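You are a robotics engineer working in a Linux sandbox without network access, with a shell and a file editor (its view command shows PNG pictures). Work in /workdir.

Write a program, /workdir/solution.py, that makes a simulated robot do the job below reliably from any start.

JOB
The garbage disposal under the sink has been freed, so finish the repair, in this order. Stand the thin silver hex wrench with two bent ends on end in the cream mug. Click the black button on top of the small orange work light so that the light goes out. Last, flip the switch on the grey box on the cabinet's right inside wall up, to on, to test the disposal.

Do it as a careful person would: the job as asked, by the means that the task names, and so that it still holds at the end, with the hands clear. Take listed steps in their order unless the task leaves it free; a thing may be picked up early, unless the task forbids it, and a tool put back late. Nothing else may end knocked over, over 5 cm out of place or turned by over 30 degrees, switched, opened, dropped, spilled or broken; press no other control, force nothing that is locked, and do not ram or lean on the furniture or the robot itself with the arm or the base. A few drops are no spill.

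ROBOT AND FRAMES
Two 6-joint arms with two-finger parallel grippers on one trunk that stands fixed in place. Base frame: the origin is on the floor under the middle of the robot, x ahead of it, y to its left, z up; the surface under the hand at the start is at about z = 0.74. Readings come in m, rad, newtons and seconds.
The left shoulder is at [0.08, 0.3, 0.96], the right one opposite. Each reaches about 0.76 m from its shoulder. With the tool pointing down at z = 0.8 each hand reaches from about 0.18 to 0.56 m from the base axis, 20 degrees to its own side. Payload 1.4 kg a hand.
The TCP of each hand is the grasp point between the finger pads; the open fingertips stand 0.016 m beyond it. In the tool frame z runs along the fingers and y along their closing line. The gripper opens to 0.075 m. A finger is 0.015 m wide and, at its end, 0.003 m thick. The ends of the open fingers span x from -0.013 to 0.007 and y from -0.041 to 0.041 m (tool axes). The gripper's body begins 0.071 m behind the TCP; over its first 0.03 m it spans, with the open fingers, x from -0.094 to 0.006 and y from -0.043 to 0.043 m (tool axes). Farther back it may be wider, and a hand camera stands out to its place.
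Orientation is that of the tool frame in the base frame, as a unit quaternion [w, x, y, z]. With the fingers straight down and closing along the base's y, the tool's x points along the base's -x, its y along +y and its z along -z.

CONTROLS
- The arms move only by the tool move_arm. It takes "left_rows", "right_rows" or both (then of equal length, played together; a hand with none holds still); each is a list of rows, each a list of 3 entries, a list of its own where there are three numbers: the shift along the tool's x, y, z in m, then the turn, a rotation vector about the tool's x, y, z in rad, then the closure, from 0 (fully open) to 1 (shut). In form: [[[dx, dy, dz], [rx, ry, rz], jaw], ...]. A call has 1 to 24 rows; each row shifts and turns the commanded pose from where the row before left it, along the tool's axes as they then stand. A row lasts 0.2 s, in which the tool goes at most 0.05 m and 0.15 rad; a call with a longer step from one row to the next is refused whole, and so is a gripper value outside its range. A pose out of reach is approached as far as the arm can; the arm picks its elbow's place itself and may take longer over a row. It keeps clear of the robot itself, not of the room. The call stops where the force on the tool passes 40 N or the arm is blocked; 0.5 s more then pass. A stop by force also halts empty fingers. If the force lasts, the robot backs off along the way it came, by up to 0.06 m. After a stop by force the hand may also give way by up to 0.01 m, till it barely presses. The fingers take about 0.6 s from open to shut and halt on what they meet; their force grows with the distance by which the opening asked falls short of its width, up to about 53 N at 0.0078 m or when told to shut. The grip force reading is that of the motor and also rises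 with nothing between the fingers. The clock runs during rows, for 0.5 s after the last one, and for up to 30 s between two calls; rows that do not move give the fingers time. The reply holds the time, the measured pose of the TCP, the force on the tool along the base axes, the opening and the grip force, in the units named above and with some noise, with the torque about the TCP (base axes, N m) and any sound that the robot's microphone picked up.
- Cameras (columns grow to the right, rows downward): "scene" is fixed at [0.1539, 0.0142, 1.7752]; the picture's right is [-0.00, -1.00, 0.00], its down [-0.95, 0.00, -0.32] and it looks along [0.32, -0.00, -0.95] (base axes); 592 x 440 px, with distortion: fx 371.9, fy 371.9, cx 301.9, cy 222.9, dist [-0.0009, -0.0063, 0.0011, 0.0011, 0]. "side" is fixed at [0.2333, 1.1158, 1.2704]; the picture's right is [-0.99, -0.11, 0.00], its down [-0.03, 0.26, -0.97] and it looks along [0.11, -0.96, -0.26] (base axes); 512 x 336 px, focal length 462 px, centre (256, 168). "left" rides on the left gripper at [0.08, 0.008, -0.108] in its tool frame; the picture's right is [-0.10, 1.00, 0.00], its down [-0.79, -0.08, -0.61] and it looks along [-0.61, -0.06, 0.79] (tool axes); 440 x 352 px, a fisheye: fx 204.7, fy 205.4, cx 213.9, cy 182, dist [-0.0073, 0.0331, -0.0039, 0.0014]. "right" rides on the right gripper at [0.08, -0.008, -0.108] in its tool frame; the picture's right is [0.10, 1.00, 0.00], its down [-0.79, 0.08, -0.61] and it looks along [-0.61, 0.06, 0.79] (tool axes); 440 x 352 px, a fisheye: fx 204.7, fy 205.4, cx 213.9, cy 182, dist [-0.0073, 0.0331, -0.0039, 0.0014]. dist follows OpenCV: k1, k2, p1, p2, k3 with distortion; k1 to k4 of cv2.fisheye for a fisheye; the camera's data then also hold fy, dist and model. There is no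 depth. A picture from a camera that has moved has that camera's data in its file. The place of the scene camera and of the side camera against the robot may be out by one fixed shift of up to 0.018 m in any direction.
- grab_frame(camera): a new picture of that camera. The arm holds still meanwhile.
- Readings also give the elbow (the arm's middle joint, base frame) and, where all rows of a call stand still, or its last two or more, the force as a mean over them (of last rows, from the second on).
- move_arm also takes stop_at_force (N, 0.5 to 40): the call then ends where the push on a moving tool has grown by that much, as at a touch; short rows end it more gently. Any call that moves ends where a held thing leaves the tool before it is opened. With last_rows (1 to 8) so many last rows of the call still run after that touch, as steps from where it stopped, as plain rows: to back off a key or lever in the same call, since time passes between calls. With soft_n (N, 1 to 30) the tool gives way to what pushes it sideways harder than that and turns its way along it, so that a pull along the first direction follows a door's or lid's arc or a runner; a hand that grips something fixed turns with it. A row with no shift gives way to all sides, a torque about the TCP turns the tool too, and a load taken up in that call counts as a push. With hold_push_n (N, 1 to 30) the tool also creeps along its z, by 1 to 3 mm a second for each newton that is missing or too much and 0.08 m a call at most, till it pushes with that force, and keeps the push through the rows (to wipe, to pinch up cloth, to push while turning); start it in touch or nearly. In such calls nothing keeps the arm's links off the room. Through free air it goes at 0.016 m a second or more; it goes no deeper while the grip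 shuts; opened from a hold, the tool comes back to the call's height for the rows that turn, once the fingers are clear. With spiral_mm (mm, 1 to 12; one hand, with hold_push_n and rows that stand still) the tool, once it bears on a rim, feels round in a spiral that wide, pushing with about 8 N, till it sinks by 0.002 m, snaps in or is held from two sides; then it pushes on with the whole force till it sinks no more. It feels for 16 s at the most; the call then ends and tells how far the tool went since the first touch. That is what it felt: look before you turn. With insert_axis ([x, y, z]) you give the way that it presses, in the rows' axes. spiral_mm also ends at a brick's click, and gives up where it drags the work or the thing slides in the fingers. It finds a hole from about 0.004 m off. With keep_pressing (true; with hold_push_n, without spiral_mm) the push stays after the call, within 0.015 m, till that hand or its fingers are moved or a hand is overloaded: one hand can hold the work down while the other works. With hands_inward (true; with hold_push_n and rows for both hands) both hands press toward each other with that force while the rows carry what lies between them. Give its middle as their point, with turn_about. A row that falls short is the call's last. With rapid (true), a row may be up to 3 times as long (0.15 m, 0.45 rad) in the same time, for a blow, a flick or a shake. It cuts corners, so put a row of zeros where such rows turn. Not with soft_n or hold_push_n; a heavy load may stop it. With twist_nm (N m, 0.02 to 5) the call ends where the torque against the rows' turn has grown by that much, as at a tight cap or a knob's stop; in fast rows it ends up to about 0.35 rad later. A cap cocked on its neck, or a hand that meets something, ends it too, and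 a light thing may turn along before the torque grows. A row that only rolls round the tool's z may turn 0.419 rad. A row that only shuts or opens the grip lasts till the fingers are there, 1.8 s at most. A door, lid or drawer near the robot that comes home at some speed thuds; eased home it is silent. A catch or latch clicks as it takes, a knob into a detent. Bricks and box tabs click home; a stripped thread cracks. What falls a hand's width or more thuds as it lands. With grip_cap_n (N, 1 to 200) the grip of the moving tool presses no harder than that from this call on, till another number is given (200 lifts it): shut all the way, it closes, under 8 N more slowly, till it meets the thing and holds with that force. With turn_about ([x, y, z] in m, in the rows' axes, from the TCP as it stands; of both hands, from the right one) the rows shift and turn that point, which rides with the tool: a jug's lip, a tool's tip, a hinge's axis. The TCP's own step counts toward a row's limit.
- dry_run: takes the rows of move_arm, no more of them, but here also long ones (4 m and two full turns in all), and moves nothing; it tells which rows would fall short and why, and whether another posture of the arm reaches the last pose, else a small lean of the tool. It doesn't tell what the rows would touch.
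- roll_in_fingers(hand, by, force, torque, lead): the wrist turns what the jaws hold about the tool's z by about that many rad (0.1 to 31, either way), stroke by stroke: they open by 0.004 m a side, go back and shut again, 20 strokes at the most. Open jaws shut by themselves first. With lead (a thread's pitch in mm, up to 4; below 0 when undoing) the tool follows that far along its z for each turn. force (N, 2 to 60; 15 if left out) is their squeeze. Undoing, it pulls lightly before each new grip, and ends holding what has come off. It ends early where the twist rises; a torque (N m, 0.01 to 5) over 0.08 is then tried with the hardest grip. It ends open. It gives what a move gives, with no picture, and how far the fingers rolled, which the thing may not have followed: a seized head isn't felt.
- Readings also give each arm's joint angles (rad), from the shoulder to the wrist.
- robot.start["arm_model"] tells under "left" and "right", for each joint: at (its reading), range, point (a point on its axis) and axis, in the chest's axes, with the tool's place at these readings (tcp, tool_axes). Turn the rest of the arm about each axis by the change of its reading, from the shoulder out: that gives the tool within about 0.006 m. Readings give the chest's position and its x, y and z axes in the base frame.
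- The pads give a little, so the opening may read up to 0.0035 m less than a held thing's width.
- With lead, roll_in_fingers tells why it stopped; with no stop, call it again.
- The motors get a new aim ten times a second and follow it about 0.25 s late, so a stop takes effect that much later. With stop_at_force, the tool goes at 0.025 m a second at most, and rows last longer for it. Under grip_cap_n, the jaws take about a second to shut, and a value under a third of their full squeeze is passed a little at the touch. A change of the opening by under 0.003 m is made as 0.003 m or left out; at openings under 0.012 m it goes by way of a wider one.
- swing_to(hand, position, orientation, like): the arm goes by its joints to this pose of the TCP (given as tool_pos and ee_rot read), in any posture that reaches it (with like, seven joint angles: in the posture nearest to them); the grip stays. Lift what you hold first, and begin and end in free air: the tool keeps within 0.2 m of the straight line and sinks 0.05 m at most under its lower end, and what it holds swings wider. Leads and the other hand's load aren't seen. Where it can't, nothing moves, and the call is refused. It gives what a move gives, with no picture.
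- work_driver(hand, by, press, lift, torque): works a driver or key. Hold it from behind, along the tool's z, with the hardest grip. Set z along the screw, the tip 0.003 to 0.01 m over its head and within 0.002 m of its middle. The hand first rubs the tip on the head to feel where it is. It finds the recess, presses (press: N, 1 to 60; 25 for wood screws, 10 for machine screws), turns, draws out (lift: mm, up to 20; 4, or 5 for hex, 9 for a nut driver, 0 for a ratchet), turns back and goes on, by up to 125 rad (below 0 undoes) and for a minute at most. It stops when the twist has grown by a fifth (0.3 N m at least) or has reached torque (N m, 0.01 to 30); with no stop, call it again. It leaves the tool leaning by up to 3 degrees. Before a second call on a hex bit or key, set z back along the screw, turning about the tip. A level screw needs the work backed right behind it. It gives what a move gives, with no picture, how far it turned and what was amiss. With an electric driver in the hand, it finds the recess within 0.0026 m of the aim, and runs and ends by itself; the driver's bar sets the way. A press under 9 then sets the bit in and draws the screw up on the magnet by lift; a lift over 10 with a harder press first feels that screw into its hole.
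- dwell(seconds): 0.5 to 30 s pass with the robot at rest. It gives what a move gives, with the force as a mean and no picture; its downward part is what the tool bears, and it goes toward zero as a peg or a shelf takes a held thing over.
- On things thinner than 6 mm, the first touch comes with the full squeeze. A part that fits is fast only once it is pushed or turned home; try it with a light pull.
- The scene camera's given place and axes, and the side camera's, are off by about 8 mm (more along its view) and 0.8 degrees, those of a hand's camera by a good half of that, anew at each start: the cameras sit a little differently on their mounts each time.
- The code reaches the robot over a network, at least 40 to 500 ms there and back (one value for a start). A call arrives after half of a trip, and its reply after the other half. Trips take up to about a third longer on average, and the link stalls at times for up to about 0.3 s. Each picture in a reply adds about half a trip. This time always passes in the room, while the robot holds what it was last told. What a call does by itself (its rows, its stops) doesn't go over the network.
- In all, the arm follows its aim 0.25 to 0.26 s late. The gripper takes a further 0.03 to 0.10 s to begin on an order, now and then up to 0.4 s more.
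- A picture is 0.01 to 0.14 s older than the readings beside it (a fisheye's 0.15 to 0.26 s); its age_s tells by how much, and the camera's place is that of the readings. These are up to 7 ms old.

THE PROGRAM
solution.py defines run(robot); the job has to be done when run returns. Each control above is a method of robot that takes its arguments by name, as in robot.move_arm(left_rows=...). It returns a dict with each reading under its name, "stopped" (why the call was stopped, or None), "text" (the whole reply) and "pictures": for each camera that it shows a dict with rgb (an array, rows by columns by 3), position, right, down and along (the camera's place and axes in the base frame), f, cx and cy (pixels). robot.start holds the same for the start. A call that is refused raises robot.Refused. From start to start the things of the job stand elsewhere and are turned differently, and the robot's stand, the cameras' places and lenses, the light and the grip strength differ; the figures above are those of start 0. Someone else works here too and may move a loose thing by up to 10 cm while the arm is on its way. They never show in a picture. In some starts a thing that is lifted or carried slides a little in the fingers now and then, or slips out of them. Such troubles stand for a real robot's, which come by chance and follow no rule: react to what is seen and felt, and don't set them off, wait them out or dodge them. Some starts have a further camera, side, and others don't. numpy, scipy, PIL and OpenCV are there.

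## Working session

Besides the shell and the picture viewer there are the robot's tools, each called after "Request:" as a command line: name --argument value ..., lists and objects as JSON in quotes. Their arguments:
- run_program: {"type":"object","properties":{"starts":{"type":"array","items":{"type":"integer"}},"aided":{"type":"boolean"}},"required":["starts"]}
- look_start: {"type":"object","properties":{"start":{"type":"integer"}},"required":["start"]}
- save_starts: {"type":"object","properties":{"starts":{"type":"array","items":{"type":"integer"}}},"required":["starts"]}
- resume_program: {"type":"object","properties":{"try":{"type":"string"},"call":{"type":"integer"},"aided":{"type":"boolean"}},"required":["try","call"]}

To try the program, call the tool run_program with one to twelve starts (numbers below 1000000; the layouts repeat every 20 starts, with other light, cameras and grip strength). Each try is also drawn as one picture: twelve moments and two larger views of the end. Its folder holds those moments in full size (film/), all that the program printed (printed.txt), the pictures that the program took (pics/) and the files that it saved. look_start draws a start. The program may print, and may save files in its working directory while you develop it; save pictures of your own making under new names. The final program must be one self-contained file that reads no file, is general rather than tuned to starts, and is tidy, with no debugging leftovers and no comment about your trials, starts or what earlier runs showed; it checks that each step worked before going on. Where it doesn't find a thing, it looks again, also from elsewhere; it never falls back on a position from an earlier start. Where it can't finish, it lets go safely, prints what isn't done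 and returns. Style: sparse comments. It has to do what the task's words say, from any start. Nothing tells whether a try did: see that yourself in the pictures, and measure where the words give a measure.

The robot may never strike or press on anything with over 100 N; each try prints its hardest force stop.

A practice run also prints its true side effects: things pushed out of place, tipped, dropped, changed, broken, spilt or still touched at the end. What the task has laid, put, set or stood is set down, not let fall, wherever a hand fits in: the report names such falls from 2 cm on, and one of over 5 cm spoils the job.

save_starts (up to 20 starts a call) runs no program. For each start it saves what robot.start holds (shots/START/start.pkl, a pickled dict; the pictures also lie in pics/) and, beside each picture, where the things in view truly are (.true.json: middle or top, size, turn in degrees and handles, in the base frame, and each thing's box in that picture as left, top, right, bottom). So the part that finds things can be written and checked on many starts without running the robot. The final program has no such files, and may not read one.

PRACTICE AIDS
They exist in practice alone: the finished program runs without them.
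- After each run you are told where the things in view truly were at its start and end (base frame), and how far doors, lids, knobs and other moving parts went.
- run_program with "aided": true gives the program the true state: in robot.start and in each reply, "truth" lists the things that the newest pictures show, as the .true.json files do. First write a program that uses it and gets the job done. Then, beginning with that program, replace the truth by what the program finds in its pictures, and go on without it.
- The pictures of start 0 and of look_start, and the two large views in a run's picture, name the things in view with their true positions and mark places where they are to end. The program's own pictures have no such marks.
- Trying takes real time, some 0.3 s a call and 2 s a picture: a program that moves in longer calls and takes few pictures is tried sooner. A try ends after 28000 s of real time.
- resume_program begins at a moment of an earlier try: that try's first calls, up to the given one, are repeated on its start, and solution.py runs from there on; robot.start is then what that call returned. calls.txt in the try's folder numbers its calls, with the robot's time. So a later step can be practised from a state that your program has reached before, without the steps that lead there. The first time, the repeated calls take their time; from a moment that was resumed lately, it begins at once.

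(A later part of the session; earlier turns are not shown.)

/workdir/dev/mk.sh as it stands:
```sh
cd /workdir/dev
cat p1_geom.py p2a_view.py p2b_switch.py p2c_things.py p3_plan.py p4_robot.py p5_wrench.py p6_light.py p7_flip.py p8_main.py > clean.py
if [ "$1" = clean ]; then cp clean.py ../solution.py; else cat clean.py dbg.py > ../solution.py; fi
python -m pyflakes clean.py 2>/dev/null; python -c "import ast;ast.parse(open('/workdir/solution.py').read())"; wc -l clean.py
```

```bash
cd /workdir/dev; cat p2c_things.py; cat rep2.sh; cat dbg.py | head -120
```

```text
# ---------------------------------------------------------------- the things on the table

def shifted(image, dx, dy):
    """The image read at an offset, in cells."""
    return np.roll(image, (-int(round(dy)), -int(round(dx))), (0, 1))


def rod_evidence(tones, unseen, step):
    """From 0 to 1: how much a thin grey rod seems to lie along the rows, on plain ground."""
    def smooth(image, along, across):
        return cv2.blur(image, (int(along / step) | 1, int(across / step) | 1))

    band = smooth(tones, 0.016, 0)
    flank, off = smooth(band, 0, 0.004), 0.008 / step
    sides = shifted(flank, 0, off), shifted(flank, 0, -off)
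    ridge, jump = flank - (sides[0] + sides[1]) / 2, np.abs(sides[0] - sides[1])
    rough = smooth(np.abs(np.gradient(band[..., 0], axis=0)), 0, 0.008) * (0.003 / step)
    beside = (shifted(rough, 0, 0.013 / step) + shifted(rough, 0, -0.013 / step)) / 2
    value = np.maximum(rough - 1.5 * beside - 0.35 * jump[..., 0], 0)
    value += np.maximum(-ridge[..., 2] - 0.7 * ridge[..., 1] - jump[..., 2], 0)
    value *= np.exp(-(np.maximum(np.abs(ridge[..., 1:]).max(2) - 0.2, 0) / 0.1) ** 2)
    return np.where(smooth(unseen, 0.012, 0.012) > 0.2, 0.3, value / (value + 0.05))


def wrench_evidence(along, across, step, scales):
    """For each scale and handedness: how much a shaft along the rows with a leg at each end seems to lie there."""
    shaft = [shifted(along, x / step, 0) for x in (-0.04, -0.02, 0, 0.02, 0.04)]
    beyond = shifted(along, 0.077 / step, 0) + shifted(along, -0.077 / step, 0)
    shaft = np.maximum((np.mean(shaft, 0) + np.min(shaft, 0)) / 2 - 0.2 * beyond, 0)
    for scale in scales:
        legs = {(end, side): shifted(across, end * scale * SHAFT / 2 / step, side * scale * 0.016 / step)
                for end in (-1, 1) for side in (-1, 1)}
        for twist in (-1, 1):
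            pair, others = (legs[1, twist], legs[-1, -twist]), legs[1, -twist] + legs[-1, twist]
            yield scale, twist, shaft * ((pair[0] + pair[1] + np.minimum(*pair)) / 3 - 0.2 * others)


def find_wrench(view, near, radius):
    """Middle, yaw, handedness and score of the lying wrench."""
    # A hand's camera may be off in height, and the hand casts a shadow.
    step, scales, darkest = (0.0015, np.arange(0.88, 1.13, 0.03), -1.0) if view.fisheye else (0.002, [1.0], -0.45)
    table, best = view.table_tone(near, min(radius, 0.35)), (near, 0.0, 1, 0.0)
    for angle in np.radians(np.arange(0, 90, 3)):
        points = level(near, radius + 0.07, step, near[2], angle)
        pixels = view.pix(points)
        tones = sample(view.log, pixels) @ TONES - table
        unseen = np.float32(~view.inside(pixels) | (sample(view.hidden, pixels) > 0.1))
        ground = (tones[..., 0] > darkest) & (norm(tones[..., 1:]) < 0.22) | (unseen > 0)
        ground = cv2.blur(np.float32(ground), (int(0.04 / step),) * 2)
        weight = np.minimum(ground / 0.7, 1) * (norm(points - near) < radius)
        along = rod_evidence(tones, unseen, step)
        across = rod_evidence(cv2.transpose(tones), cv2.transpose(unseen), step).T
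        for yaw in (angle, angle + np.pi / 2):
            for scale, twist, value in wrench_evidence(along, across, step, scales):
                value *= weight
                if value.max() > best[3]:
                    middle = view.p + (points.reshape(-1, 3)[value.argmax()] - view.p) / scale
                    best = middle, yaw, twist, float(value.max())
            along, across, weight, points = map(np.rot90, (across, along, weight, points))
    return best[:3] + (np.sqrt(best[3]),)


def wrench_line(middle, yaw, twist):
    half = np.array([[SHAFT / 2, 0, 0], [SHAFT / 2, twist * LEG, 0]])
    return strokes(middle + np.vstack([-half[::-1], half]) @ rz(yaw).T, 0.015).reshape(-1, 3)


class Held:
    """The wrench in the fingers: its shaft's angle from tool x toward z, its free length, its legs' roll, its skew."""

    def __init__(self, angle, reach, roll):
        self.state, self.grey = np.array([angle, reach, roll, 0.0]), None

    @staticmethod
    def corners(states):
        angle, reach, roll, skew = states.T[..., None]
        shaft = np.hstack([np.cos(angle), skew, np.sin(angle)])
        leg = np.hstack([-np.sin(roll) * np.sin(angle), np.cos(roll), np.sin(roll) * np.cos(angle)])
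        end = PINCH + reach * shaft
        return end - SHAFT * shaft - LEG * leg, end - SHAFT * shaft, end, end + LEG * leg

    @property
    def angle(self):
        return self.state[0]

    @property
    def reach(self):
        return self.state[1]

    @property
    def foot(self):
        return np.mean(self.corners(self.state[None])[2:], 0)[0]

    def balls(self):
        upper_tip, upper, end, _ = (corner[0] for corner in self.corners(self.state[None]))
        centres = np.vstack([np.linspace(upper, end, 5)[1:-1], (upper + upper_tip) / 2, self.foot])
        return np.c_[centres, [0.006] * 3 + [0.012] * 2]

    def measure(self, view):
        """Follow the wrench where it has slid or turned in the fingers; returns how well it shows."""
        p, frame = view.tool
        spread = np.array([0.06, 0.005, 0.25 if self.grey is None else 0.06, 0.02])

        def rod(a, b, first, count, capped):
            """How well the outline of a rod shows, and the colour along its middle."""
            aside = np.cross(b - a, (a + b) / 2 - view.p)[:, None, None]
            aside *= ROD / norm(aside)[..., None]
            line = a[:, None, None] + np.linspace(first, 0.92, 3 * count).reshape(count, 3, 1) * (b - a)[:, None, None]
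            cap = b[:, None, None] + np.linspace(-0.6, 0.6, 3)[:, None] * aside
            outline = np.concatenate([line + aside, line - aside] + [cap] * 2 * capped, 1)
            edges = np.where(view.clear(outline[:, :, 1]), view.edginess(outline), 0.2)
            return edges.mean(1), view.tones(line)[..., 1:].mean(2)

        def fit(states):
            upper_tip, upper, end, tip = (corner @ frame.T + p for corner in self.corners(states))
            foot, colour = rod(end, tip, 0.25, 3, True)
            if self.grey is not None:
                foot *= np.exp(-0.5 * (norm(colour - self.grey) / 0.08) ** 2).mean(1)
            shaft = rod(p + frame @ PINCH + 0 * end, end, 0.2, 5, False)[0]
            return 0.45 * foot + 0.3 * shaft + 0.25 * rod(upper, upper_tip, 0.6, 3, True)[0], colour

        def score(states):
            return fit(states)[0] - 0.04 * np.log1p((((states - self.state) / spread) ** 2).sum(1))

        tries = grid(np.arange(-0.6, 1.8, 0.05), np.arange(self.state[1] - 0.006, 0.112, 0.0015), self.state[2:3],
                     self.state[3] + np.linspace(-0.04, 0.04, 5))
        starts = [self.state, tries[in_parts(score, tries).argmax()]]
        state, value = best_of(climb(score, start, spread * [0.8, 0.6, 1, 1], 10) for start in starts)
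        if self.grey is None:
            self.state, self.grey = state, fit(state[None])[1][0].mean(0)
        elif value > score(self.state[None])[0] + 0.04:
            self.state = state
        return fit(self.state[None])[0][0]


def ramp(value, low, high):
    return np.clip((value - low) / (high - low), 0, 1)


def share(view, points, test, table, unseen=0.5):
    """How far the colours at these points (..., point, xyz) pass a test."""
    return np.where(view.clear(points), test(*np.moveaxis(view.tones(points) - table, -1, 0)), unseen).mean(-1)


def find_circles(view, near, radius, depth, step, circle, kind, look_of):
    """Middles and scores of level circles within radius of near and depth of its height that have the right colours."""
    table = view.table_tone(near, min(radius + 0.1, 0.35))

    def score(places):
        strength = view.edginess(places[:, None, None] + circle, kind, 0.04)
        strength = np.where(view.clear(places[:, None] + circle[:, 1]), strength, 0.2).mean(1)
        astray = (places[:, 2] - near[2]) / (depth + 0.005)
        return np.sqrt(strength * look_of(view, places, table)) - 0.03 * astray ** 2

    places = np.concatenate([level(near, radius, step, near[2] + rise).reshape(-1, 3)
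                             for rise in np.linspace(-depth, depth, 2 * round(depth / 0.008) + 1)])
    places = places[(norm(places[:, :2] - near[:2]) < radius) & view.inside(view.pix(places), -20)]
    if not len(places):
        return [(near, 0.0)]
    view.blur(np.clip(0.4 * step * view.focal[0] / norm(near - view.p), 0.7, 4))
    starts = peaks(places, in_parts(score, places), 0.02, 5)
    view.blur(0.7)
    return [climb(score, start, [step / 2, step / 2, depth / 8 + 0.001], 7, 80) for start in starts]


def cream(bright, red, yellow):
    green = 0.57 * yellow - 0.82 * red
    return ramp(green, 0.0, 0.03) * ramp(green, 0.2, 0.12) * ramp(yellow, -0.13, -0.07) * ramp(bright, -1.4, -1.1)


def mug_look(view, places, table):
    within, rim, outside = (places[:, None] + ring(r, 4).reshape(-1, 3) for r in (0.026, MUG_R, 0.052))
    shine = share(view, rim, lambda bright, *_: ramp(bright, -0.6, -0.3), table, 0.8)
    return share(view, within, cream, table) * shine * (1 - 0.7 * share(view, outside, cream, table))


def mug_outline(view, top, axes):
    eye, radius = (view.p - top) @ axes, MUG_R + 0.0018
    facing = np.arctan2(eye[1], eye[0])
    rim = ring(radius, 24) @ rz(facing).T
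    parts = [(ring(MUG_R - 0.0018, 24), DARKER)] * int(eye[2] > 0.012)
    near = rim[:, 1, :2] @ eye[:2] > radius ** 2
    parts += [(rim[~near], GREENER), (rim[near], BRIGHTER)]
    if near.any():
        graze = np.arccos(radius / norm(eye[:2]))
        left, right = (radius * heading(facing + a) for a in (-graze, graze))
        parts += [(strokes(side, 0.01), GREENER) for side in ([left - 0.085 * UP, left], [right, right - 0.085 * UP])]
    return shown(view, [(part @ axes.T + top, kind) for part, kind in parts])


def find_mug(view, near, radius):
    """The middle of the mug's rim, and a score."""
    fits = find_circles(view, near, radius, 0.024 * view.fisheye, 0.005, ring(MUG_R - 0.002, 20), DARKER, mug_look)
    if not view.fisheye:
        return best_of(fits)
    return best_of(fit_mug(view, top) for top, _ in sorted(fits, key=lambda fit: -fit[1])[:3])


def fit_mug(view, top):
    """The mug's place from its whole outline, which may lean in the picture of a hand that is not where it reads."""
    spread = np.array([0.02, 0.02, 0.02, 0.07, 0.07, 0.01])
    outline, kind = mug_outline(view, top, np.eye(3))
    if len(outline) < 15:
        return top, 0.0

    def score(steps):
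        return view.edginess(moved(outline - top, steps) + top, kind).mean(1) - 0.004 * ((steps / spread) ** 2).sum(1)

    view.blur(2.0)
    step, _ = climb(score, np.zeros(6), spread * [0.4, 0.4, 0.25, 0.8, 0.8, 0.1], 14, 200)
    view.blur(0.7)
    top, _, value = fit_body(view, mug_outline, top, np.eye(3), spread, step)
    return top, value * ramp(mug_look(view, top[None], view.table_tone(top, 0.2))[0], 0.0, 0.3)


def mouth(view, top):
    """The brightness in and round the mug's mouth, less its slow changes."""
    bright = view.tones(level(top, 0.045, 0.001, top[2]))[..., 0]
    return cv2.GaussianBlur(bright, (0, 0), 1.0) - cv2.GaussianBlur(bright, (0, 0), 10.0)


def new_in_mouth(empty, now):
    """How strongly something shows in the mug's mouth that was not there while it was empty."""
    within = norm(level(np.zeros(3), 0.045, 0.001, 0.0)) < MUG_R
    empty = min((shifted(empty, *by) for by in grid(range(-3, 4), range(-3, 4))),
                key=lambda image: np.abs(image - now)[within].sum())
    beyond = np.maximum(ndimage.minimum_filter(empty, 3) - now, now - ndimage.maximum_filter(empty, 3))
    return np.percentile(beyond[within], 98.5)


def bowl_look(view, places, table):
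    def white(bright, red, yellow):
        return ramp(-yellow, 0.04, 0.1) * ramp(bright, -0.5, -0.2)

    def tan(bright, red, yellow):
        return ramp(red + yellow, -0.13, -0.07) * ramp(bright, -0.7, -0.4)

    within, outside = (places[:, None] + ring(r, 4).reshape(-1, 3) for r in (0.06, 0.092))
    return share(view, within, white, table) * ramp(share(view, outside, tan, table), 0.0, 0.6)


def find_bowl(view, near, radius):
    return best_of(find_circles(view, near, radius, 0.0, 0.007, ring(BOWL_R, 24), BRIGHTER, bowl_look))


def bare_table(view, wrench):
    """For each cell of the table, the distance to the nearest one that is not plain table top."""
    points = level(Room.MIDDLE, Room.RADIUS, Room.STEP, TABLE + 0.005)
    tones = view.tones(points) - view.table_tone(Room.MIDDLE, 0.35)
    bright, red, yellow = np.moveaxis(cv2.GaussianBlur(tones, (0, 0), 0.8), -1, 0)
    rough = np.abs(bright - cv2.GaussianBlur(bright, (0, 0), 2.5))
    tan = (red < 0.06) & (yellow < 0.1) & ((red + yellow > -0.12) | (bright > 0.0))
    plain = view.clear(points) & tan & (bright > -0.5) & (rough < 0.09)
    if wrench is not None:
        plain |= np.min([norm(points[..., :2] - point[:2]) for point in wrench], 0) < 0.014
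    return ndimage.distance_transform_edt(ndimage.median_filter(plain, 3)) * Room.STEP


def dimming(before, after, button):
    """By how much the table round the work light has gone darker: area times loss of brightness."""
    points = level(button, 0.36, 0.004, TABLE)
    points = points[(norm(points[..., :2] - button[:2]) < 0.36) & before.clear(points) & after.clear(points)]
    change = before.tones(points)[:, 0] - after.tones(points)[:, 0]
    change -= np.median(change)
    return (change * (np.abs(change) > 0.08)).sum() * 0.004 ** 2


def button_look(view, places, table):
    def orange(bright, red, yellow):
        hue = ramp(yellow, 0.2, 0.45) * ramp(red, 0.03, 0.12) * ramp(yellow - red, 0.08, 0.22)
        return hue * ramp(bright, -1.0, -0.7)

    def dark(bright, red, yellow):
        return ramp(-bright, 0.5, 0.9) * ramp(yellow, 0.7, 0.35)

    circle, eye = ring(0.0115, 4).reshape(-1, 3), view.p - places.mean(0)
    around = places[:, None] + circle[circle @ eye > -0.008 * abs(eye[2])] - 0.004 * UP
    return share(view, around, orange, table) ** 2 * share(view, places[:, None] + ring(0.003, 1)[0], dark, table, 0.2)


# The work light about the top of its button.
LIGHT_BODY = np.vstack([grid([a - 0.0236, 0.0236 - a], [b - 0.0144, 0.0144 - b], [c - 0.0768, -0.004 - c])
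                        for a, b, c in 0.004 * (1 - np.eye(3))])
LIGHT_FOOT = grid([-0.029, 0.029], [-0.0237, 0.0237], [-0.087, -0.0745])


def light_outline(view, top, axes):
    button = np.vstack([ring(BUTTON_R, 4).reshape(-1, 3) - drop * UP for drop in (0.001, 0.004)])
    body, foot, button = (points @ axes.T + top for points in (LIGHT_BODY, LIGHT_FOOT, button))
    hull, foot = cv2.convexHull(np.float32(view.pix(body))), silhouette(view, foot, 0.01)
    beside = np.array([cv2.pointPolygonTest(hull, tuple(pixel), True) < -2 for pixel in view.pix(foot[:, 1])])
    return shown(view, [(silhouette(view, body, 0.01), 2 * REDDER), (foot[beside], DARKER),
                        (silhouette(view, button, 0.01), -REDDER)])


def find_button(view, near, radius):
    """The middle of the top of the work light's button, and a score."""
    circle = ring(BUTTON_R + 0.0005, 12)
    fits = find_circles(view, near, radius, 0.016 * view.fisheye, 0.003, circle, -REDDER, button_look)
    if not view.fisheye:
        return best_of(fits)
    return best_of(fit_light(view, top, value) for top, value in sorted(fits, key=lambda fit: -fit[1])[:2])


def fit_light(view, top, first):
    """The button's distance, from the size of the whole light."""
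    tries = grid(np.linspace(-0.2, 0.2, 17), [-0.07, 0, 0.07])
    steps = np.c_[tries[:, :1] * (top - view.p), tries[:, 1:] * UP]
    starts = []
    view.blur(1.5)
    for axes in map(rz, np.arange(0, np.pi, 0.21)):
        outline, kind = light_outline(view, top, axes)
        if len(outline):
            values = view.edginess(moved(outline - top, steps) + top, kind, 0.15).mean(1)
            starts.append((axes, steps[values.argmax()], values.max()))
    view.blur(0.7)
    if not starts:
        return top, 0.0
    top, _, value = best_of(fit_body(view, light_outline, top, axes, np.r_[[0.03] * 3, 0.06, 0.06, 0.2], step)
                            for axes, step, _ in sorted(starts, key=lambda start: -start[2])[:2])
    return top, (value + first) / 2
# rep2.sh runprefix : only the unusual
for d in $(ls -d /workdir/runs/$1_start* | sort -V); do echo -n "$(basename $d | cut -c10-): "; grep -E "STOP|MOVED|ASTRAY|SHORT|!!|heard|dimming|lever_is|new_in|resting|Trace|Error|push_up|hover_over_mug|lower_into|grip 0.000 -> 0.00[3-9]" $d/dbg.txt | sed -E 's/ [0-9.]+s$//; s/^ *[0-9.]+ +(-- )?//; s/STOP move_arm stopped in row [0-9]+ \((left|right) hand\)://; s/the arm was blocked.*/BL/; s/the force on the tool passed its limit at ([0-9]+).*/F\1/; s/push_up force ([0-9]+) ->.*,(-?[0-9]+) bend.*/P\1:\2/; s/heard: //; s/#[0-9]+ //; s/lever_is_up hand/up/; s/new_in_mouth/mouth/; s/hover_over_mug \[.*/hov/; s/lower_into_mug/low/; s/grip 0.000 -> /g/; s/resting_place/REST/' | cut -c1-60 | tr '\n' '|'; echo; done


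import pickle, traceback
np.set_printoptions(precision=3, suppress=True, linewidth=200)
_LOG, _T, _J, _CALLS = [], {}, [], []
def _pack(x):
    if isinstance(x, View):
        d = {k: v for k, v in vars(x).items() if k not in ('log', 'slopes')}
        if 'hid' not in d: x.hid = d['hid'] = np.packbits(x.hidden > 0.5)
        d.pop('hidden'); return d
    if isinstance(x, Held): return x.state.copy()
    return x
def _truth(name):
    try:
        if name == 'find_wrench': return np.array(_T['offset hex wrench']['centre'])
        if name == 'find_mug': t = _T['mug']; return np.r_[t['centre'][:2], MUG_TOP] - 0.019 * heading(np.radians(t['yaw']))
        if name == 'find_button': return np.array(_T['work light button']['handles'][0])
        if name == 'fit_switch': return np.array(_T['disposal switch']['pivot'])
    except KeyError: return None
def _mm(v): return ','.join('%d' % round(x * 1000) for x in v)
_OUT = open('dbg.txt', 'w')
def _say(*a): print('%5.1f' % _J[0].last['clock'] if _J else '', *a, file=_OUT, flush=True)
def _wrap(name, f):
    def g(*a, **k):
        pa = [_pack(x) for x in a]; t0 = time.time(); r = f(*a, **k); dt = time.time() - t0
        v = next(x for x in a if isinstance(x, View))
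        _LOG.append(dict(name=name, args=pa, out=r, T=dict(_T), state=a[0].state.copy() if name == 'measure' else None,
                         last={k: v for k, v in _J[0].last.items() if k.startswith(('left', 'right', 'clock'))} if _J else None))
        tr = _truth(name); s = '#%d %s%s' % (len(_LOG) - 1, name, ' hand' if v.fisheye else '')
        if name == 'find_cabinet': _say(s, [(_mm(p), round(x, 2)) for p, _, x in r[:2]])
        elif isinstance(r, (tuple, list)): _say(s, '%.2f' % r[-1], 'at', _mm(r[0]), 'off', _mm(r[0] - a[1]) if v.fisheye else '', 'err ' + _mm(r[0] - tr) if tr is not None else '', ('yaw %.0f tw %d' % (np.degrees(r[1]), r[2])) if name == 'find_wrench' else '', '%.1fs' % dt)
        elif name == 'measure': _say(s, '%.2f' % r, pa[0], '->', a[0].state, {k: _T.get('offset hex wrench', {}).get(k) for k in ('centre', 'tilt', 'foot_top_z')} if _T else '')
        else: _say(s, '%.4f' % r)
        return r
    return g
_names = {k: v[0].__name__ for k, v in THINGS.items()}
for _n in 'find_cabinet find_wrench find_mug find_button find_bowl fit_switch dimming lever_is_up'.split():
    globals()[_n] = _wrap(_n, globals()[_n])
for _n, _v in THINGS.items(): THINGS[_n] = (globals()[_names[_n]],) + _v[1:]
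Held.measure = _wrap('measure', Held.measure)
def _trace(owner, name, show=None):
    f = getattr(owner, name) if owner else globals()[name]
    def g(*a, **k):
        t0 = time.time()
        try: r = f(*a, **k)
        except Trouble as e: _say('!!', name, e); raise
        _say('--', name, show(a, r) if show else '', '%.1fs' % (time.time() - t0)); return r
    setattr(owner, name, g) if owner else globals().__setitem__(name, g)
_trace(Arm, 'sink', lambda a, r: 'left %s F %s' % (_mm(a[0].point(a[2]) - a[1]), a[0].reading('wrist_force')))
_trace(Arm, 'reach', lambda a, r: '%s left %s %s' % (a[0].hand, _mm(a[0].point(a[2]) - forward(a[0].hand, a[1])[0] - forward(a[0].hand, a[1])[1] @ a[2]), r or ''))
_trace(Arm, 'travel', lambda a, r: '%s %s %s' % (a[0].hand, _mm(a[1][0]), r or ''))
_trace(Arm, 'grip', lambda a, r: '%.3f -> %.4f' % (a[1], a[0].opening()))
_trace(Grasps, 'choose', lambda a, r: '%s end %.0f angle %.0f reach %.0f' % (r[0], np.degrees(r[1]), np.degrees(r[2]), 1000 * r[3]))
_trace(Grasps, 'resting_place', lambda a, r: '%s %.0f' % (_mm(r[0]), np.degrees(r[1].end)))
_trace(None, 'best_press', lambda a, r: '%s z %s' % (r[0], r[1][:, 2]))
_trace(None, 'best_flick', lambda a, r: '%s z %s open %.3f merit %.2f' % (r.hand, r.frame[:, 2], r.opening, r.merit(a[0])))
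for _n in 'take_wrench lay_wrench hover_over_mug lower_into_mug stand_wrench press_button click_light lift_lever flip_switch'.split():
    _trace(None, _n, lambda a, r: '' if r is None or isinstance(r, Arm) else r[:, 2] if isinstance(r, np.ndarray) else r)
_trace(None, 'push_up', lambda a, r: 'force %d -> %s bend %.2f' % (a[3], _mm((a[0].point(a[1].contact) - a[2][0]) @ a[2][1] - CORNER), a[0].joints()[2] - CRANK))
_trace(None, 'come_under', lambda a, r: '%s %s' % (r is not None, _mm((a[0].point(a[1].contact) - a[2][0]) @ a[2][1] - CORNER)))
_trace(None, 'new_in_mouth', lambda a, r: '%.3f' % r)
_call = Job.call
def _dcall(self, name, **kw):
    _J[:] = [self]; r = _call(self, name, **kw)
    for h, arm in getattr(self, 'arms', {}).items():
        if h + '_rows' in kw:
            p, f = arm.p, arm.frame; way = []
            for d, w, _ in kw[h + '_rows']: p, f = p + f @ d, f @ turn(w); way.append((p, f))
            mp, mf = arm.pose(); _CALLS.append(dict(hand=h, clock=r['clock'], start=(arm.p, arm.frame), way=way, q=arm.joints(), F=arm.reading('wrist_force'), text=r['text']))
            if 0.03 < norm(mp - p) and not (p[2] > 1.06 and p[0] > 0.55): _say('   ASTRAY', len(way), 'rows', _mm(mp - p), '%.2f rad' % norm(rotvec(f.T @ mf)))
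    for l in r['text'].split('\n'):
        if 'reach' in l or 'short' in l or 'clear' in l: _say('   SHORT', l[:200])
    tr = r.get('truth', [])
    for t in (tr.get('things', []) if isinstance(tr, dict) else tr):
        o = _T.get(t['name'])
        if o and t['name'] in ('offset hex wrench', 'mug', 'work light', 'scrap bowl') and norm(np.subtract(o['centre'], t['centre'])) > 0.012 and not (t['name'][0] == 'o' and t['centre'][2] > 0.75):
            _say('   MOVED', t['name'], _mm(np.subtract(t['centre'], o['centre'])), 'yaw', o.get('yaw'), t.get('yaw'))
        _T[t['name']] = t
    if r['stopped']: _say('   STOP', name, r['stopped'][:100])
    for l in r['text'].split('\n'):
        if 'heard' in l: _say('   ', l[:80])
    return r
Job.call = _dcall
_run = run
def run(robot):
    t0 = time.time()
    try: _run(robot)
    except Exception: traceback.print_exc(); _say(traceback.format_exc())
    finally: pickle.dump(_LOG, open('log.pkl', 'wb')); pickle.dump(_CALLS, open('calls.pkl', 'wb')); _say('end %.0fs' % (time.time() - t0))
```

```bash
cd /workdir/dev; bash mk.sh; tail -5 ../solution.py; grep -c FAKE ../solution.py
```

```text
1710 clean.py
def run(robot):
    t0 = time.time()
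    try: _run(robot)
    except Exception: traceback.print_exc(); _say(traceback.format_exc())
    finally: pickle.dump(_LOG, open('log.pkl', 'wb')); pickle.dump(_CALLS, open('calls.pkl', 'wb')); _say('end %.0fs' % (time.time() - t0))
0
```

Request:
run_program --starts '[41010,43211,45412,47613,49814,52015,54216,56417]'

```text
start 41010: the program ran to its end; ended at 271 s after 133 calls; force stops 0; side effects: none; picture: runs/031_start41010/film.png
truly, at the start (base frame, m): offset hex wrench middle [0.563, -0.024, 0.743], turned 47.0 degrees; mug middle [0.343, -0.088, 0.787], turned -5.0 degrees; work light button middle [0.673, 0.058, 0.825], slid to -0.0 (shut 0.0, open 0.003); disposal switch middle [0.762, -0.393, 1.034], turned to -25.0 degrees (shut -25.0, open 25.0); radish end middle [0.412, -0.352, 0.75], turned -50.0 degrees; radish end middle [0.452, -0.329, 0.751], turned -80.0 degrees; radish end middle [0.388, -0.392, 0.751], turned -20.0 degrees; carrot end middle [0.544, -0.262, 0.755], turned -135.0 degrees; scrap bowl middle [0.556, -0.25, 0.774], turned -135.0 degrees; carrot end middle [0.552, -0.233, 0.755], turned -55.0 degrees; tongs middle [0.455, -0.468, 0.755], turned -135.0 degrees; carrot end middle [0.573, -0.254, 0.755], turned -95.0 degrees; right cabinet door middle [0.48, -0.52, 1.047], turned to 177.0 degrees (shut 0.0, open 178.0); scrubbing brush middle [0.235, -0.574, 0.782], turned -50.0 degrees; work light middle [0.673, 0.058, 0.781], turned -135.0 degrees; water pump pliers middle [0.704, -0.073, 0.748], turned -127.0 degrees
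truly, at the end (base frame, m): offset hex wrench middle [0.34, -0.1, 0.802], turned -67.0 degrees; mug middle [0.343, -0.088, 0.787], turned -5.0 degrees; work light button middle [0.673, 0.058, 0.825], slid to -0.0 (shut 0.0, open 0.003); disposal switch middle [0.762, -0.393, 1.046], turned to 25.0 degrees (shut -25.0, open 25.0); right cabinet door middle [0.48, -0.52, 1.047], turned to 177.0 degrees (shut 0.0, open 178.0); scrubbing brush middle [0.235, -0.574, 0.782], turned -50.0 degrees; radish end middle [0.388, -0.392, 0.751], turned -20.0 degrees; radish end middle [0.412, -0.352, 0.75], turned -50.0 degrees; tongs middle [0.455, -0.468, 0.755], turned -135.0 degrees; radish end middle [0.452, -0.329, 0.751], turned -80.0 degrees
truly, parts that move: work light button slides from 0 (shut) to 3 (open) mm: -0 at the start, -0 to 0.5 on the way, -0 at the end; disposal switch turns from -25 (shut) to 25 (open) degrees: -25 at the start, -25 to 25 on the way, 25 at the end; right cabinet door turns from 0 (shut) to 178 (open) degrees: 177 at the start, 177 to 177 on the way, 177 at the end; bench cupboard door turns from 0 (shut) to 108 (open) degrees: 0 at the start, 0 to 0 on the way, 0 at the end; tank temperature dial turns from -70 (shut) to 70 (open) degrees: 0 at the start, 0 to 0 on the way, 0 at the end

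start 43211: the program ran to its end; ended at 162 s after 88 calls; force stops 0; side effects: none; picture: runs/031_start43211/film.png
truly, at the start (base frame, m): offset hex wrench middle [0.283, 0.12, 0.743], turned 174.0 degrees; mug middle [0.326, -0.061, 0.787], turned -113.0 degrees; work light button middle [0.374, 0.2, 0.825], slid to -0.0 (shut 0.0, open 0.003); disposal switch middle [0.717, -0.089, 1.034], turned to -25.0 degrees (shut -25.0, open 25.0); work light middle [0.374, 0.2, 0.781], turned -90.0 degrees; radish end middle [0.479, -0.275, 0.75], turned -5.0 degrees; radish end middle [0.491, -0.32, 0.751], turned 25.0 degrees; adjustable spanner middle [0.42, 0.43, 0.748], turned -90.0 degrees; radish end middle [0.491, -0.23, 0.751], turned -35.0 degrees; water pump pliers middle [0.489, 0.129, 0.748], turned -82.0 degrees; tongs middle [0.591, -0.326, 0.755], turned -90.0 degrees; carrot end middle [0.509, -0.117, 0.755], turned -90.0 degrees; scrap bowl middle [0.509, -0.1, 0.774], turned -90.0 degrees; carrot end middle [0.494, -0.091, 0.755], turned -10.0 degrees; flat screwdriver middle [0.589, 0.16, 0.755], turned -96.0 degrees; right cabinet door middle [0.607, -0.378, 1.047], turned to 177.0 degrees (shut 0.0, open 178.0)
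truly, at the end (base frame, m): offset hex wrench middle [0.349, -0.051, 0.8], turned 118.0 degrees; mug middle [0.326, -0.06, 0.787], turned -113.0 degrees; work light button middle [0.374, 0.2, 0.825], slid to -0.0 (shut 0.0, open 0.003); disposal switch middle [0.717, -0.089, 1.046], turned to 25.0 degrees (shut -25.0, open 25.0); adjustable spanner middle [0.42, 0.43, 0.748], turned -90.0 degrees; scrubbing brush middle [0.472, -0.59, 0.782], turned -5.0 degrees; sponge middle [0.45, 0.605, 0.756]; right cabinet door middle [0.607, -0.378, 1.047], turned to 177.0 degrees (shut 0.0, open 178.0); work light middle [0.374, 0.2, 0.781], turned -90.0 degrees; radish end middle [0.491, -0.32, 0.751], turned 25.0 degrees; radish end middle [0.479, -0.275, 0.75], turned -5.0 degrees
truly, parts that move: work light button slides from 0 (shut) to 3 (open) mm: -0 at the start, -0 to 2.2 on the way, -0 at the end; disposal switch turns from -25 (shut) to 25 (open) degrees: -25 at the start, -25 to 25 on the way, 25 at the end; right cabinet door turns from 0 (shut) to 178 (open) degrees: 177 at the start, 177 to 177 on the way, 177 at the end; tank temperature dial turns from -70 (shut) to 70 (open) degrees: 0 at the start, 0 to 0 on the way, 0 at the end

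start 45412: the program ran to its end; ended at 175 s after 96 calls; force stops 0; side effects: none; picture: runs/031_start45412/film.png
truly, at the start (base frame, m): offset hex wrench middle [0.293, 0.01, 0.743], turned -141.0 degrees; mug middle [0.27, -0.146, 0.787], turned -163.0 degrees; work light button middle [0.385, 0.199, 0.825], slid to -0.0 (shut 0.0, open 0.003); disposal switch middle [0.767, -0.039, 1.034], turned to -25.0 degrees (shut -25.0, open 25.0); work light middle [0.385, 0.199, 0.781], turned -90.0 degrees; radish end middle [0.49, -0.276, 0.75], turned -5.0 degrees; radish end middle [0.502, -0.321, 0.751], turned 25.0 degrees; radish end middle [0.502, -0.231, 0.751], turned -35.0 degrees; adjustable spanner middle [0.47, 0.48, 0.748], turned -90.0 degrees; water pump pliers middle [0.5, 0.128, 0.748], turned -82.0 degrees; tongs middle [0.603, -0.327, 0.755], turned -90.0 degrees; carrot end middle [0.52, -0.118, 0.755], turned -90.0 degrees; scrap bowl middle [0.52, -0.101, 0.774], turned -90.0 degrees; carrot end middle [0.505, -0.092, 0.755], turned -10.0 degrees; flat screwdriver middle [0.6, 0.159, 0.755], turned -96.0 degrees; carrot end middle [0.535, -0.093, 0.755], turned -50.0 degrees
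truly, at the end (base frame, m): offset hex wrench middle [0.295, -0.147, 0.797], turned 100.0 degrees; mug middle [0.27, -0.146, 0.787], turned -163.0 degrees; work light button middle [0.385, 0.199, 0.825], slid to -0.0 (shut 0.0, open 0.003); disposal switch middle [0.767, -0.039, 1.046], turned to 25.0 degrees (shut -25.0, open 25.0); adjustable spanner middle [0.47, 0.48, 0.748], turned -90.0 degrees; scrubbing brush middle [0.522, -0.54, 0.782], turned -5.0 degrees; work light middle [0.385, 0.199, 0.781], turned -90.0 degrees; radish end middle [0.502, -0.321, 0.751], turned 25.0 degrees; sponge middle [0.5, 0.655, 0.756]; radish end middle [0.49, -0.276, 0.75], turned -5.0 degrees
truly, parts that move: work light button slides from 0 (shut) to 3 (open) mm: -0 at the start, -0 to 2 on the way, -0 at the end; disposal switch turns from -25 (shut) to 25 (open) degrees: -25 at the start, -25 to 25 on the way, 25 at the end; right cabinet door turns from 0 (shut) to 178 (open) degrees: 177 at the start, 177 to 177 on the way, 177 at the end; tank temperature dial turns from -70 (shut) to 70 (open) degrees: 0 at the start, 0 to 0 on the way, 0 at the end

start 47613: the program ran to its end; ended at 191 s after 92 calls; force stops 0; side effects: none; picture: runs/031_start47613/film.png
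truly, at the start (base frame, m): offset hex wrench middle [0.328, -0.045, 0.743], turned -39.0 degrees; mug middle [0.377, -0.28, 0.787], turned -65.0 degrees; work light button middle [0.475, 0.15, 0.825], slid to -0.0 (shut 0.0, open 0.003); disposal switch middle [0.817, -0.139, 1.034], turned to -25.0 degrees (shut -25.0, open 25.0); adjustable spanner middle [0.52, 0.38, 0.748], turned -90.0 degrees; work light middle [0.475, 0.15, 0.781], turned -90.0 degrees; radish end middle [0.58, -0.325, 0.75], turned -5.0 degrees; radish end middle [0.592, -0.28, 0.751], turned -35.0 degrees; radish end middle [0.592, -0.37, 0.751], turned 25.0 degrees; carrot end middle [0.61, -0.167, 0.755], turned -90.0 degrees; scrap bowl middle [0.61, -0.15, 0.774], turned -90.0 degrees; carrot end middle [0.595, -0.141, 0.755], turned -10.0 degrees; carrot end middle [0.625, -0.142, 0.755], turned -50.0 degrees; water pump pliers middle [0.59, 0.079, 0.748], turned -82.0 degrees; sponge middle [0.55, 0.555, 0.756]; tongs middle [0.692, -0.376, 0.755], turned -90.0 degrees
truly, at the end (base frame, m): offset hex wrench middle [0.374, -0.253, 0.799], turned 57.0 degrees; mug middle [0.378, -0.28, 0.787], turned -65.0 degrees; work light button middle [0.475, 0.15, 0.825], slid to -0.0 (shut 0.0, open 0.003); disposal switch middle [0.817, -0.139, 1.046], turned to 25.0 degrees (shut -25.0, open 25.0); adjustable spanner middle [0.52, 0.38, 0.748], turned -90.0 degrees; sponge middle [0.55, 0.555, 0.756]
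truly, parts that move: work light button slides from 0 (shut) to 3 (open) mm: -0 at the start, -0 to 2 on the way, -0 at the end; disposal switch turns from -25 (shut) to 25 (open) degrees: -25 at the start, -25 to 25 on the way, 25 at the end; right cabinet door turns from 0 (shut) to 178 (open) degrees: 177 at the start, 177 to 177 on the way, 177 at the end; tank temperature dial turns from -70 (shut) to 70 (open) degrees: 0 at the start, 0 to 0 on the way, 0 at the end

start 49814: the program ran to its end; ended at 179 s after 90 calls; force stops 0; side effects: none; picture: runs/031_start49814/film.png
truly, at the start (base frame, m): offset hex wrench middle [0.373, -0.084, 0.743], turned -83.0 degrees; mug middle [0.568, -0.211, 0.787], turned 109.0 degrees; work light button middle [0.37, 0.104, 0.825], slid to -0.0 (shut 0.0, open 0.003); disposal switch middle [0.818, 0.197, 1.034], turned to -25.0 degrees (shut -25.0, open 25.0); flat screwdriver middle [0.55, 0.228, 0.755], turned -51.0 degrees; adjustable spanner middle [0.24, 0.354, 0.748], turned -45.0 degrees; work light middle [0.37, 0.104, 0.781], turned -45.0 degrees; water pump pliers middle [0.501, 0.135, 0.748], turned -37.0 degrees; sponge middle [0.138, 0.499, 0.756]; carrot end middle [0.661, -0.017, 0.755], turned 35.0 degrees; scrap bowl middle [0.677, -0.013, 0.774], turned -45.0 degrees; carrot end middle [0.689, -0.025, 0.755], turned -45.0 degrees; radish end middle [0.757, -0.117, 0.751], turned 10.0 degrees; carrot end middle [0.682, 0.004, 0.755], turned -5.0 degrees; radish end middle [0.78, -0.158, 0.75], turned 40.0 degrees
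truly, at the end (base frame, m): offset hex wrench middle [0.584, -0.219, 0.799], turned 5.0 degrees; mug middle [0.568, -0.211, 0.787], turned 109.0 degrees; work light button middle [0.37, 0.104, 0.825], slid to -0.0 (shut 0.0, open 0.003); disposal switch middle [0.818, 0.197, 1.046], turned to 25.0 degrees (shut -25.0, open 25.0); sponge middle [0.138, 0.499, 0.756]; adjustable spanner middle [0.24, 0.354, 0.748], turned -45.0 degrees; green cleaner bottle middle [0.387, 0.818, 0.878], turned -173.0 degrees
truly, parts that move: work light button slides from 0 (shut) to 3 (open) mm: -0 at the start, -0 to 1.6 on the way, -0 at the end; disposal switch turns from -25 (shut) to 25 (open) degrees: -25 at the start, -25 to 25 on the way, 25 at the end; right cabinet door turns from 0 (shut) to 178 (open) degrees: 177 at the start, 177 to 177 on the way, 177 at the end; tank temperature dial turns from -70 (shut) to 70 (open) degrees: 0 at the start, 0 to 0 on the way, 0 at the end

start 52015: the program ran to its end; ended at 170 s after 90 calls; force stops 0; side effects: none; picture: runs/031_start52015/film.png
truly, at the start (base frame, m): offset hex wrench middle [0.279, 0.23, 0.743], turned -4.0 degrees; mug middle [0.281, -0.102, 0.787], turned -58.0 degrees; work light button middle [0.357, 0.35, 0.825], slid to -0.0 (shut 0.0, open 0.003); disposal switch middle [0.817, 0.061, 1.034], turned to -25.0 degrees (shut -25.0, open 25.0); work light middle [0.357, 0.35, 0.781], turned -90.0 degrees; water pump pliers middle [0.472, 0.279, 0.748], turned -82.0 degrees; radish end middle [0.474, -0.17, 0.751], turned 25.0 degrees; flat screwdriver middle [0.572, 0.31, 0.755], turned -96.0 degrees; radish end middle [0.462, -0.125, 0.75], turned -5.0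 degrees; scrubbing brush middle [0.572, -0.44, 0.782], turned -5.0 degrees; tongs middle [0.575, -0.176, 0.755], turned -90.0 degrees; radish end middle [0.474, -0.08, 0.751], turned -35.0 degrees; carrot end middle [0.477, 0.059, 0.755], turned -10.0 degrees; scrap bowl middle [0.492, 0.05, 0.774], turned -90.0 degrees; carrot end middle [0.507, 0.058, 0.755], turned -50.0 degrees; carrot end middle [0.492, 0.033, 0.755], turned -90.0 degrees
truly, at the end (base frame, m): offset hex wrench middle [0.276, -0.096, 0.797], turned -96.0 degrees; mug middle [0.28, -0.102, 0.787], turned -58.0 degrees; work light button middle [0.357, 0.35, 0.825], slid to -0.0 (shut 0.0, open 0.003); disposal switch middle [0.817, 0.061, 1.046], turned to 25.0 degrees (shut -25.0, open 25.0); work light middle [0.357, 0.35, 0.781], turned -90.0 degrees; water pump pliers middle [0.472, 0.279, 0.748], turned -82.0 degrees; adjustable spanner middle [0.52, 0.58, 0.748], turned -90.0 degrees; scrubbing brush middle [0.572, -0.44, 0.782], turned -5.0 degrees
truly, parts that move: work light button slides from 0 (shut) to 3 (open) mm: -0 at the start, -0 to 1.3 on the way, -0 at the end; disposal switch turns from -25 (shut) to 25 (open) degrees: -25 at the start, -25 to 25 on the way, 25 at the end; right cabinet door turns from 0 (shut) to 178 (open) degrees: 177 at the start, 177 to 177 on the way, 177 at the end

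start 54216: the program ran to its end; ended at 174 s after 93 calls; force stops 0; side effects: none; picture: runs/031_start54216/film.png
truly, at the start (base frame, m): offset hex wrench middle [0.51, 0.006, 0.743], turned 150.0 degrees; mug middle [0.29, -0.175, 0.787], turned -67.0 degrees; work light button middle [0.611, 0.096, 0.825], slid to -0.0 (shut 0.0, open 0.003); disposal switch middle [0.762, -0.464, 1.034], turned to -25.0 degrees (shut -25.0, open 25.0); radish end middle [0.39, -0.291, 0.751], turned -80.0 degrees; radish end middle [0.349, -0.314, 0.75], turned -50.0 degrees; radish end middle [0.326, -0.354, 0.751], turned -20.0 degrees; carrot end middle [0.482, -0.223, 0.755], turned -135.0 degrees; scrap bowl middle [0.494, -0.211, 0.774], turned -135.0 degrees; tongs middle [0.393, -0.43, 0.755], turned -135.0 degrees; carrot end middle [0.49, -0.195, 0.755], turned -55.0 degrees; carrot end middle [0.511, -0.216, 0.755], turned -95.0 degrees; work light middle [0.611, 0.096, 0.781], turned -135.0 degrees; right cabinet door middle [0.48, -0.59, 1.047], turned to 177.0 degrees (shut 0.0, open 178.0); scrubbing brush middle [0.235, -0.644, 0.782], turned -50.0 degrees; water pump pliers middle [0.642, -0.035, 0.748], turned -127.0 degrees
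truly, at the end (base frame, m): offset hex wrench middle [0.275, -0.149, 0.796], turned 67.0 degrees; mug middle [0.29, -0.175, 0.787], turned -67.0 degrees; work light button middle [0.611, 0.096, 0.825], slid to -0.0 (shut 0.0, open 0.003); disposal switch middle [0.762, -0.464, 1.046], turned to 25.0 degrees (shut -25.0, open 25.0); right cabinet door middle [0.48, -0.59, 1.047], turned to 177.0 degrees (shut 0.0, open 178.0); scrubbing brush middle [0.235, -0.644, 0.782], turned -50.0 degrees; radish end middle [0.326, -0.354, 0.751], turned -20.0 degrees; tongs middle [0.393, -0.43, 0.755], turned -135.0 degrees; radish end middle [0.349, -0.314, 0.75], turned -50.0 degrees; radish end middle [0.39, -0.291, 0.751], turned -80.0 degrees
truly, parts that move: work light button slides from 0 (shut) to 3 (open) mm: -0 at the start, -0 to 1.6 on the way, -0 at the end; disposal switch turns from -25 (shut) to 25 (open) degrees: -25 at the start, -25 to 25 on the way, 25 at the end; right cabinet door turns from 0 (shut) to 178 (open) degrees: 177 at the start, 177 to 177 on the way, 177 at the end; tank temperature dial turns from -70 (shut) to 70 (open) degrees: 0 at the start, 0 to 0 on the way, 0 at the end

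start 56417: the program ran to its end; ended at 178 s after 94 calls; force stops 0; side effects: none; picture: runs/031_start56417/film.png
truly, at the start (base frame, m): offset hex wrench middle [0.316, 0.095, 0.743], turned 26.0 degrees; mug middle [0.276, -0.15, 0.787], turned 132.0 degrees; work light button middle [0.385, 0.242, 0.825], slid to -0.0 (shut 0.0, open 0.003); disposal switch middle [0.767, 0.011, 1.034], turned to -25.0 degrees (shut -25.0, open 25.0); work light middle [0.385, 0.242, 0.781], turned -90.0 degrees; radish end middle [0.502, -0.278, 0.751], turned 25.0 degrees; radish end middle [0.49, -0.233, 0.75], turned -5.0 degrees; water pump pliers middle [0.5, 0.171, 0.748], turned -82.0 degrees; radish end middle [0.502, -0.188, 0.751], turned -35.0 degrees; tongs middle [0.603, -0.284, 0.755], turned -90.0 degrees; scrubbing brush middle [0.522, -0.49, 0.782], turned -5.0 degrees; flat screwdriver middle [0.6, 0.202, 0.755], turned -96.0 degrees; adjustable spanner middle [0.47, 0.53, 0.748], turned -90.0 degrees; carrot end middle [0.52, -0.075, 0.755], turned -90.0 degrees; scrap bowl middle [0.52, -0.058, 0.774], turned -90.0 degrees; carrot end middle [0.505, -0.049, 0.755], turned -10.0 degrees
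truly, at the end (base frame, m): offset hex wrench middle [0.305, -0.174, 0.8], turned -68.0 degrees; mug middle [0.278, -0.151, 0.787], turned 132.0 degrees; work light button middle [0.385, 0.242, 0.825], slid to -0.0 (shut 0.0, open 0.003); disposal switch middle [0.767, 0.011, 1.046], turned to 25.0 degrees (shut -25.0, open 25.0); work light middle [0.385, 0.242, 0.781], turned -90.0 degrees; adjustable spanner middle [0.47, 0.53, 0.748], turned -90.0 degrees; scrubbing brush middle [0.522, -0.49, 0.782], turned -5.0 degrees
truly, parts that move: work light button slides from 0 (shut) to 3 (open) mm: -0 at the start, -0 to 1.6 on the way, -0 at the end; disposal switch turns from -25 (shut) to 25 (open) degrees: -25 at the start, -25 to 25 on the way, 25 at the end; right cabinet door turns from 0 (shut) to 178 (open) degrees: 177 at the start, 177 to 177 on the way, 177 at the end; tank temperature dial turns from -70 (shut) to 70 (open) degrees: 0 at the start, 0 to 0 on the way, 0 at the end
```

```bash
cd /workdir/dev; bash rep2.sh 031; cat ../runs/031_start*/printed.txt
```

```text
41010: g0.0058|REST 485,-25,743 255|mouth 0.020|g0.0058|hov|low True|mouth 0.534|click|ASTRAY 4 rows -3,-1,-38 0.01 rad|SHORT left hand out of reach, approached as far as the arm c|dimming 0.0139|click|P10:20|up 0.6665|
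43211: g0.0059|hov|low True|mouth 0.372|click|dimming 0.0149| BL|click|P10:18|up 0.6504|
45412: g0.0058|hov|low True|mouth 0.376|click|dimming 0.0131|click|P10:20|up 0.5775|
47613: g0.0058|hov|low True|mouth 0.232|click|dimming 0.0140| BL|click|P10:19|up 0.5989|
49814: g0.0058|hov|low True|mouth 0.664|click|dimming 0.0133|click|P10:145|up 0.6482|
52015: g0.0059|hov|low True|mouth 0.302|click|dimming 0.0129| BL|click|P10:21|up 0.5162|
54216: g0.0059|hov|low True|mouth 0.332|click|dimming 0.0102|click|P10:18|up 0.6706|
56417: g0.0059|hov|low True|mouth 0.421|click|dimming 0.0144| BL|P10:-6| BL|click|P13:19|up 0.6596|
```

View /workdir/runs/031_start41010/film.png

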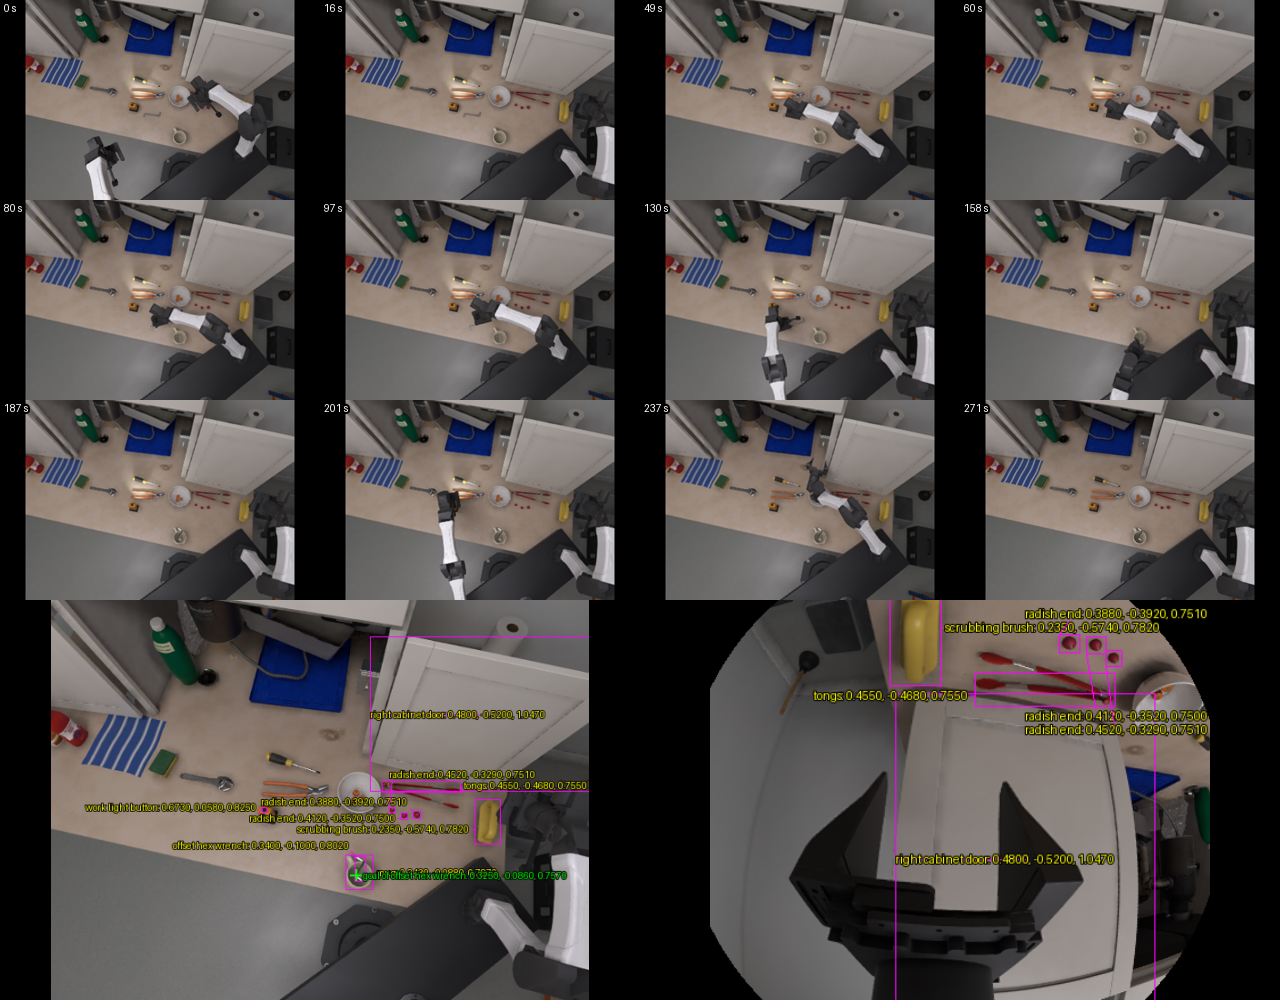

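```bash
cd /workdir/dev; bash mk.sh clean; cmp clean.py ../solution.py && echo same; grep -n "open(\|pickle\|truth\|FAKE\|debug\|print(" ../solution.py; grep -n "#" ../solution.py | cut -c1-150; md5sum ../solution.py; ls ../runs/031_start41010/film; python -c "
import numpy as np
r=np.random.default_rng(7)
s=[int(r.integers(3000,49000))*20+k for k in r.permutation(20)]
print(s)"
```

```text
1710 clean.py
same
1530:            print(f"Starting over, as {reason}.")
1591:            print(f"Starting over, as {reason}.")
1694:            print(f"The {arm.hand} arm stays where it is: {reason}.")
1709:        print(f"Stopped, as {reason}. Not done: {'; '.join(name for name, _ in steps)}.")
18:# Sizes of the things, in metres.
25:# Points of the hand in the tool frame.
92:# ---------------------------------------------------------------- kinematics
155:# ---------------------------------------------------------------- collision model
168:# The cabinet about the switch's pivot (x inward, y left, z up): low and high corners of boxes.
279:# ---------------------------------------------------------------- pictures
281:# Kinds of edge: the weight of any contrast, then of red, green and blue rising toward the inside of an outline.
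289:# From the logarithms of red, green and blue to brightness, redness and yellowness.
535:# ---------------------------------------------------------------- the switch
537:# About the lever's pivot: x into the cabinet, y to the left, z up.
545:# Edges that tell where the cabinet stands: the mat on its floor, the foot and hinge side of the door, the stile.
614:# ---------------------------------------------------------------- the things on the table
653:    # A hand's camera may be off in height, and the hand casts a shadow.
894:# The work light about the top of its button.
937:# ---------------------------------------------------------------- choosing poses
939:# How to take the wrench: the yaw of its end on the camera's side, the hand's lean, the pinch's distance from that end.
1074:# The lever's lower outer corner while it is off, about its pivot.
1131:# ---------------------------------------------------------------- driving the arms
1312:# For each thing: its finder, its height, and the least score in the scene's and in a hand's picture.
1396:# ---------------------------------------------------------------- step 1: the wrench
1543:# ---------------------------------------------------------------- step 2: the work light
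1566:            # The camera of a leaning hand hangs low and would see the button edge on.
1599:# ---------------------------------------------------------------- step 3: the switch
0671708fd9311228a7d9ff75fc2b21ee  ../solution.py
00_0s.png
01_16s.png
02_49s.png
03_60s.png
04_80s.png
05_97s.png
06_130s.png
07_158s.png
08_187s.png
09_201s.png
10_237s.png
11_271s.png
[np.int64(499883), np.int64(524188), np.int64(595932), np.int64(569213), np.int64(528694), np.int64(975876), np.int64(803050), np.int64(789255), np.int64(704241), np.int64(632406), np.int64(373740), np.int64(969847), np.int64(488924), np.int64(258098), np.int64(837485), np.int64(207399), np.int64(848857), np.int64(623522), np.int64(165529), np.int64(100431)]
```

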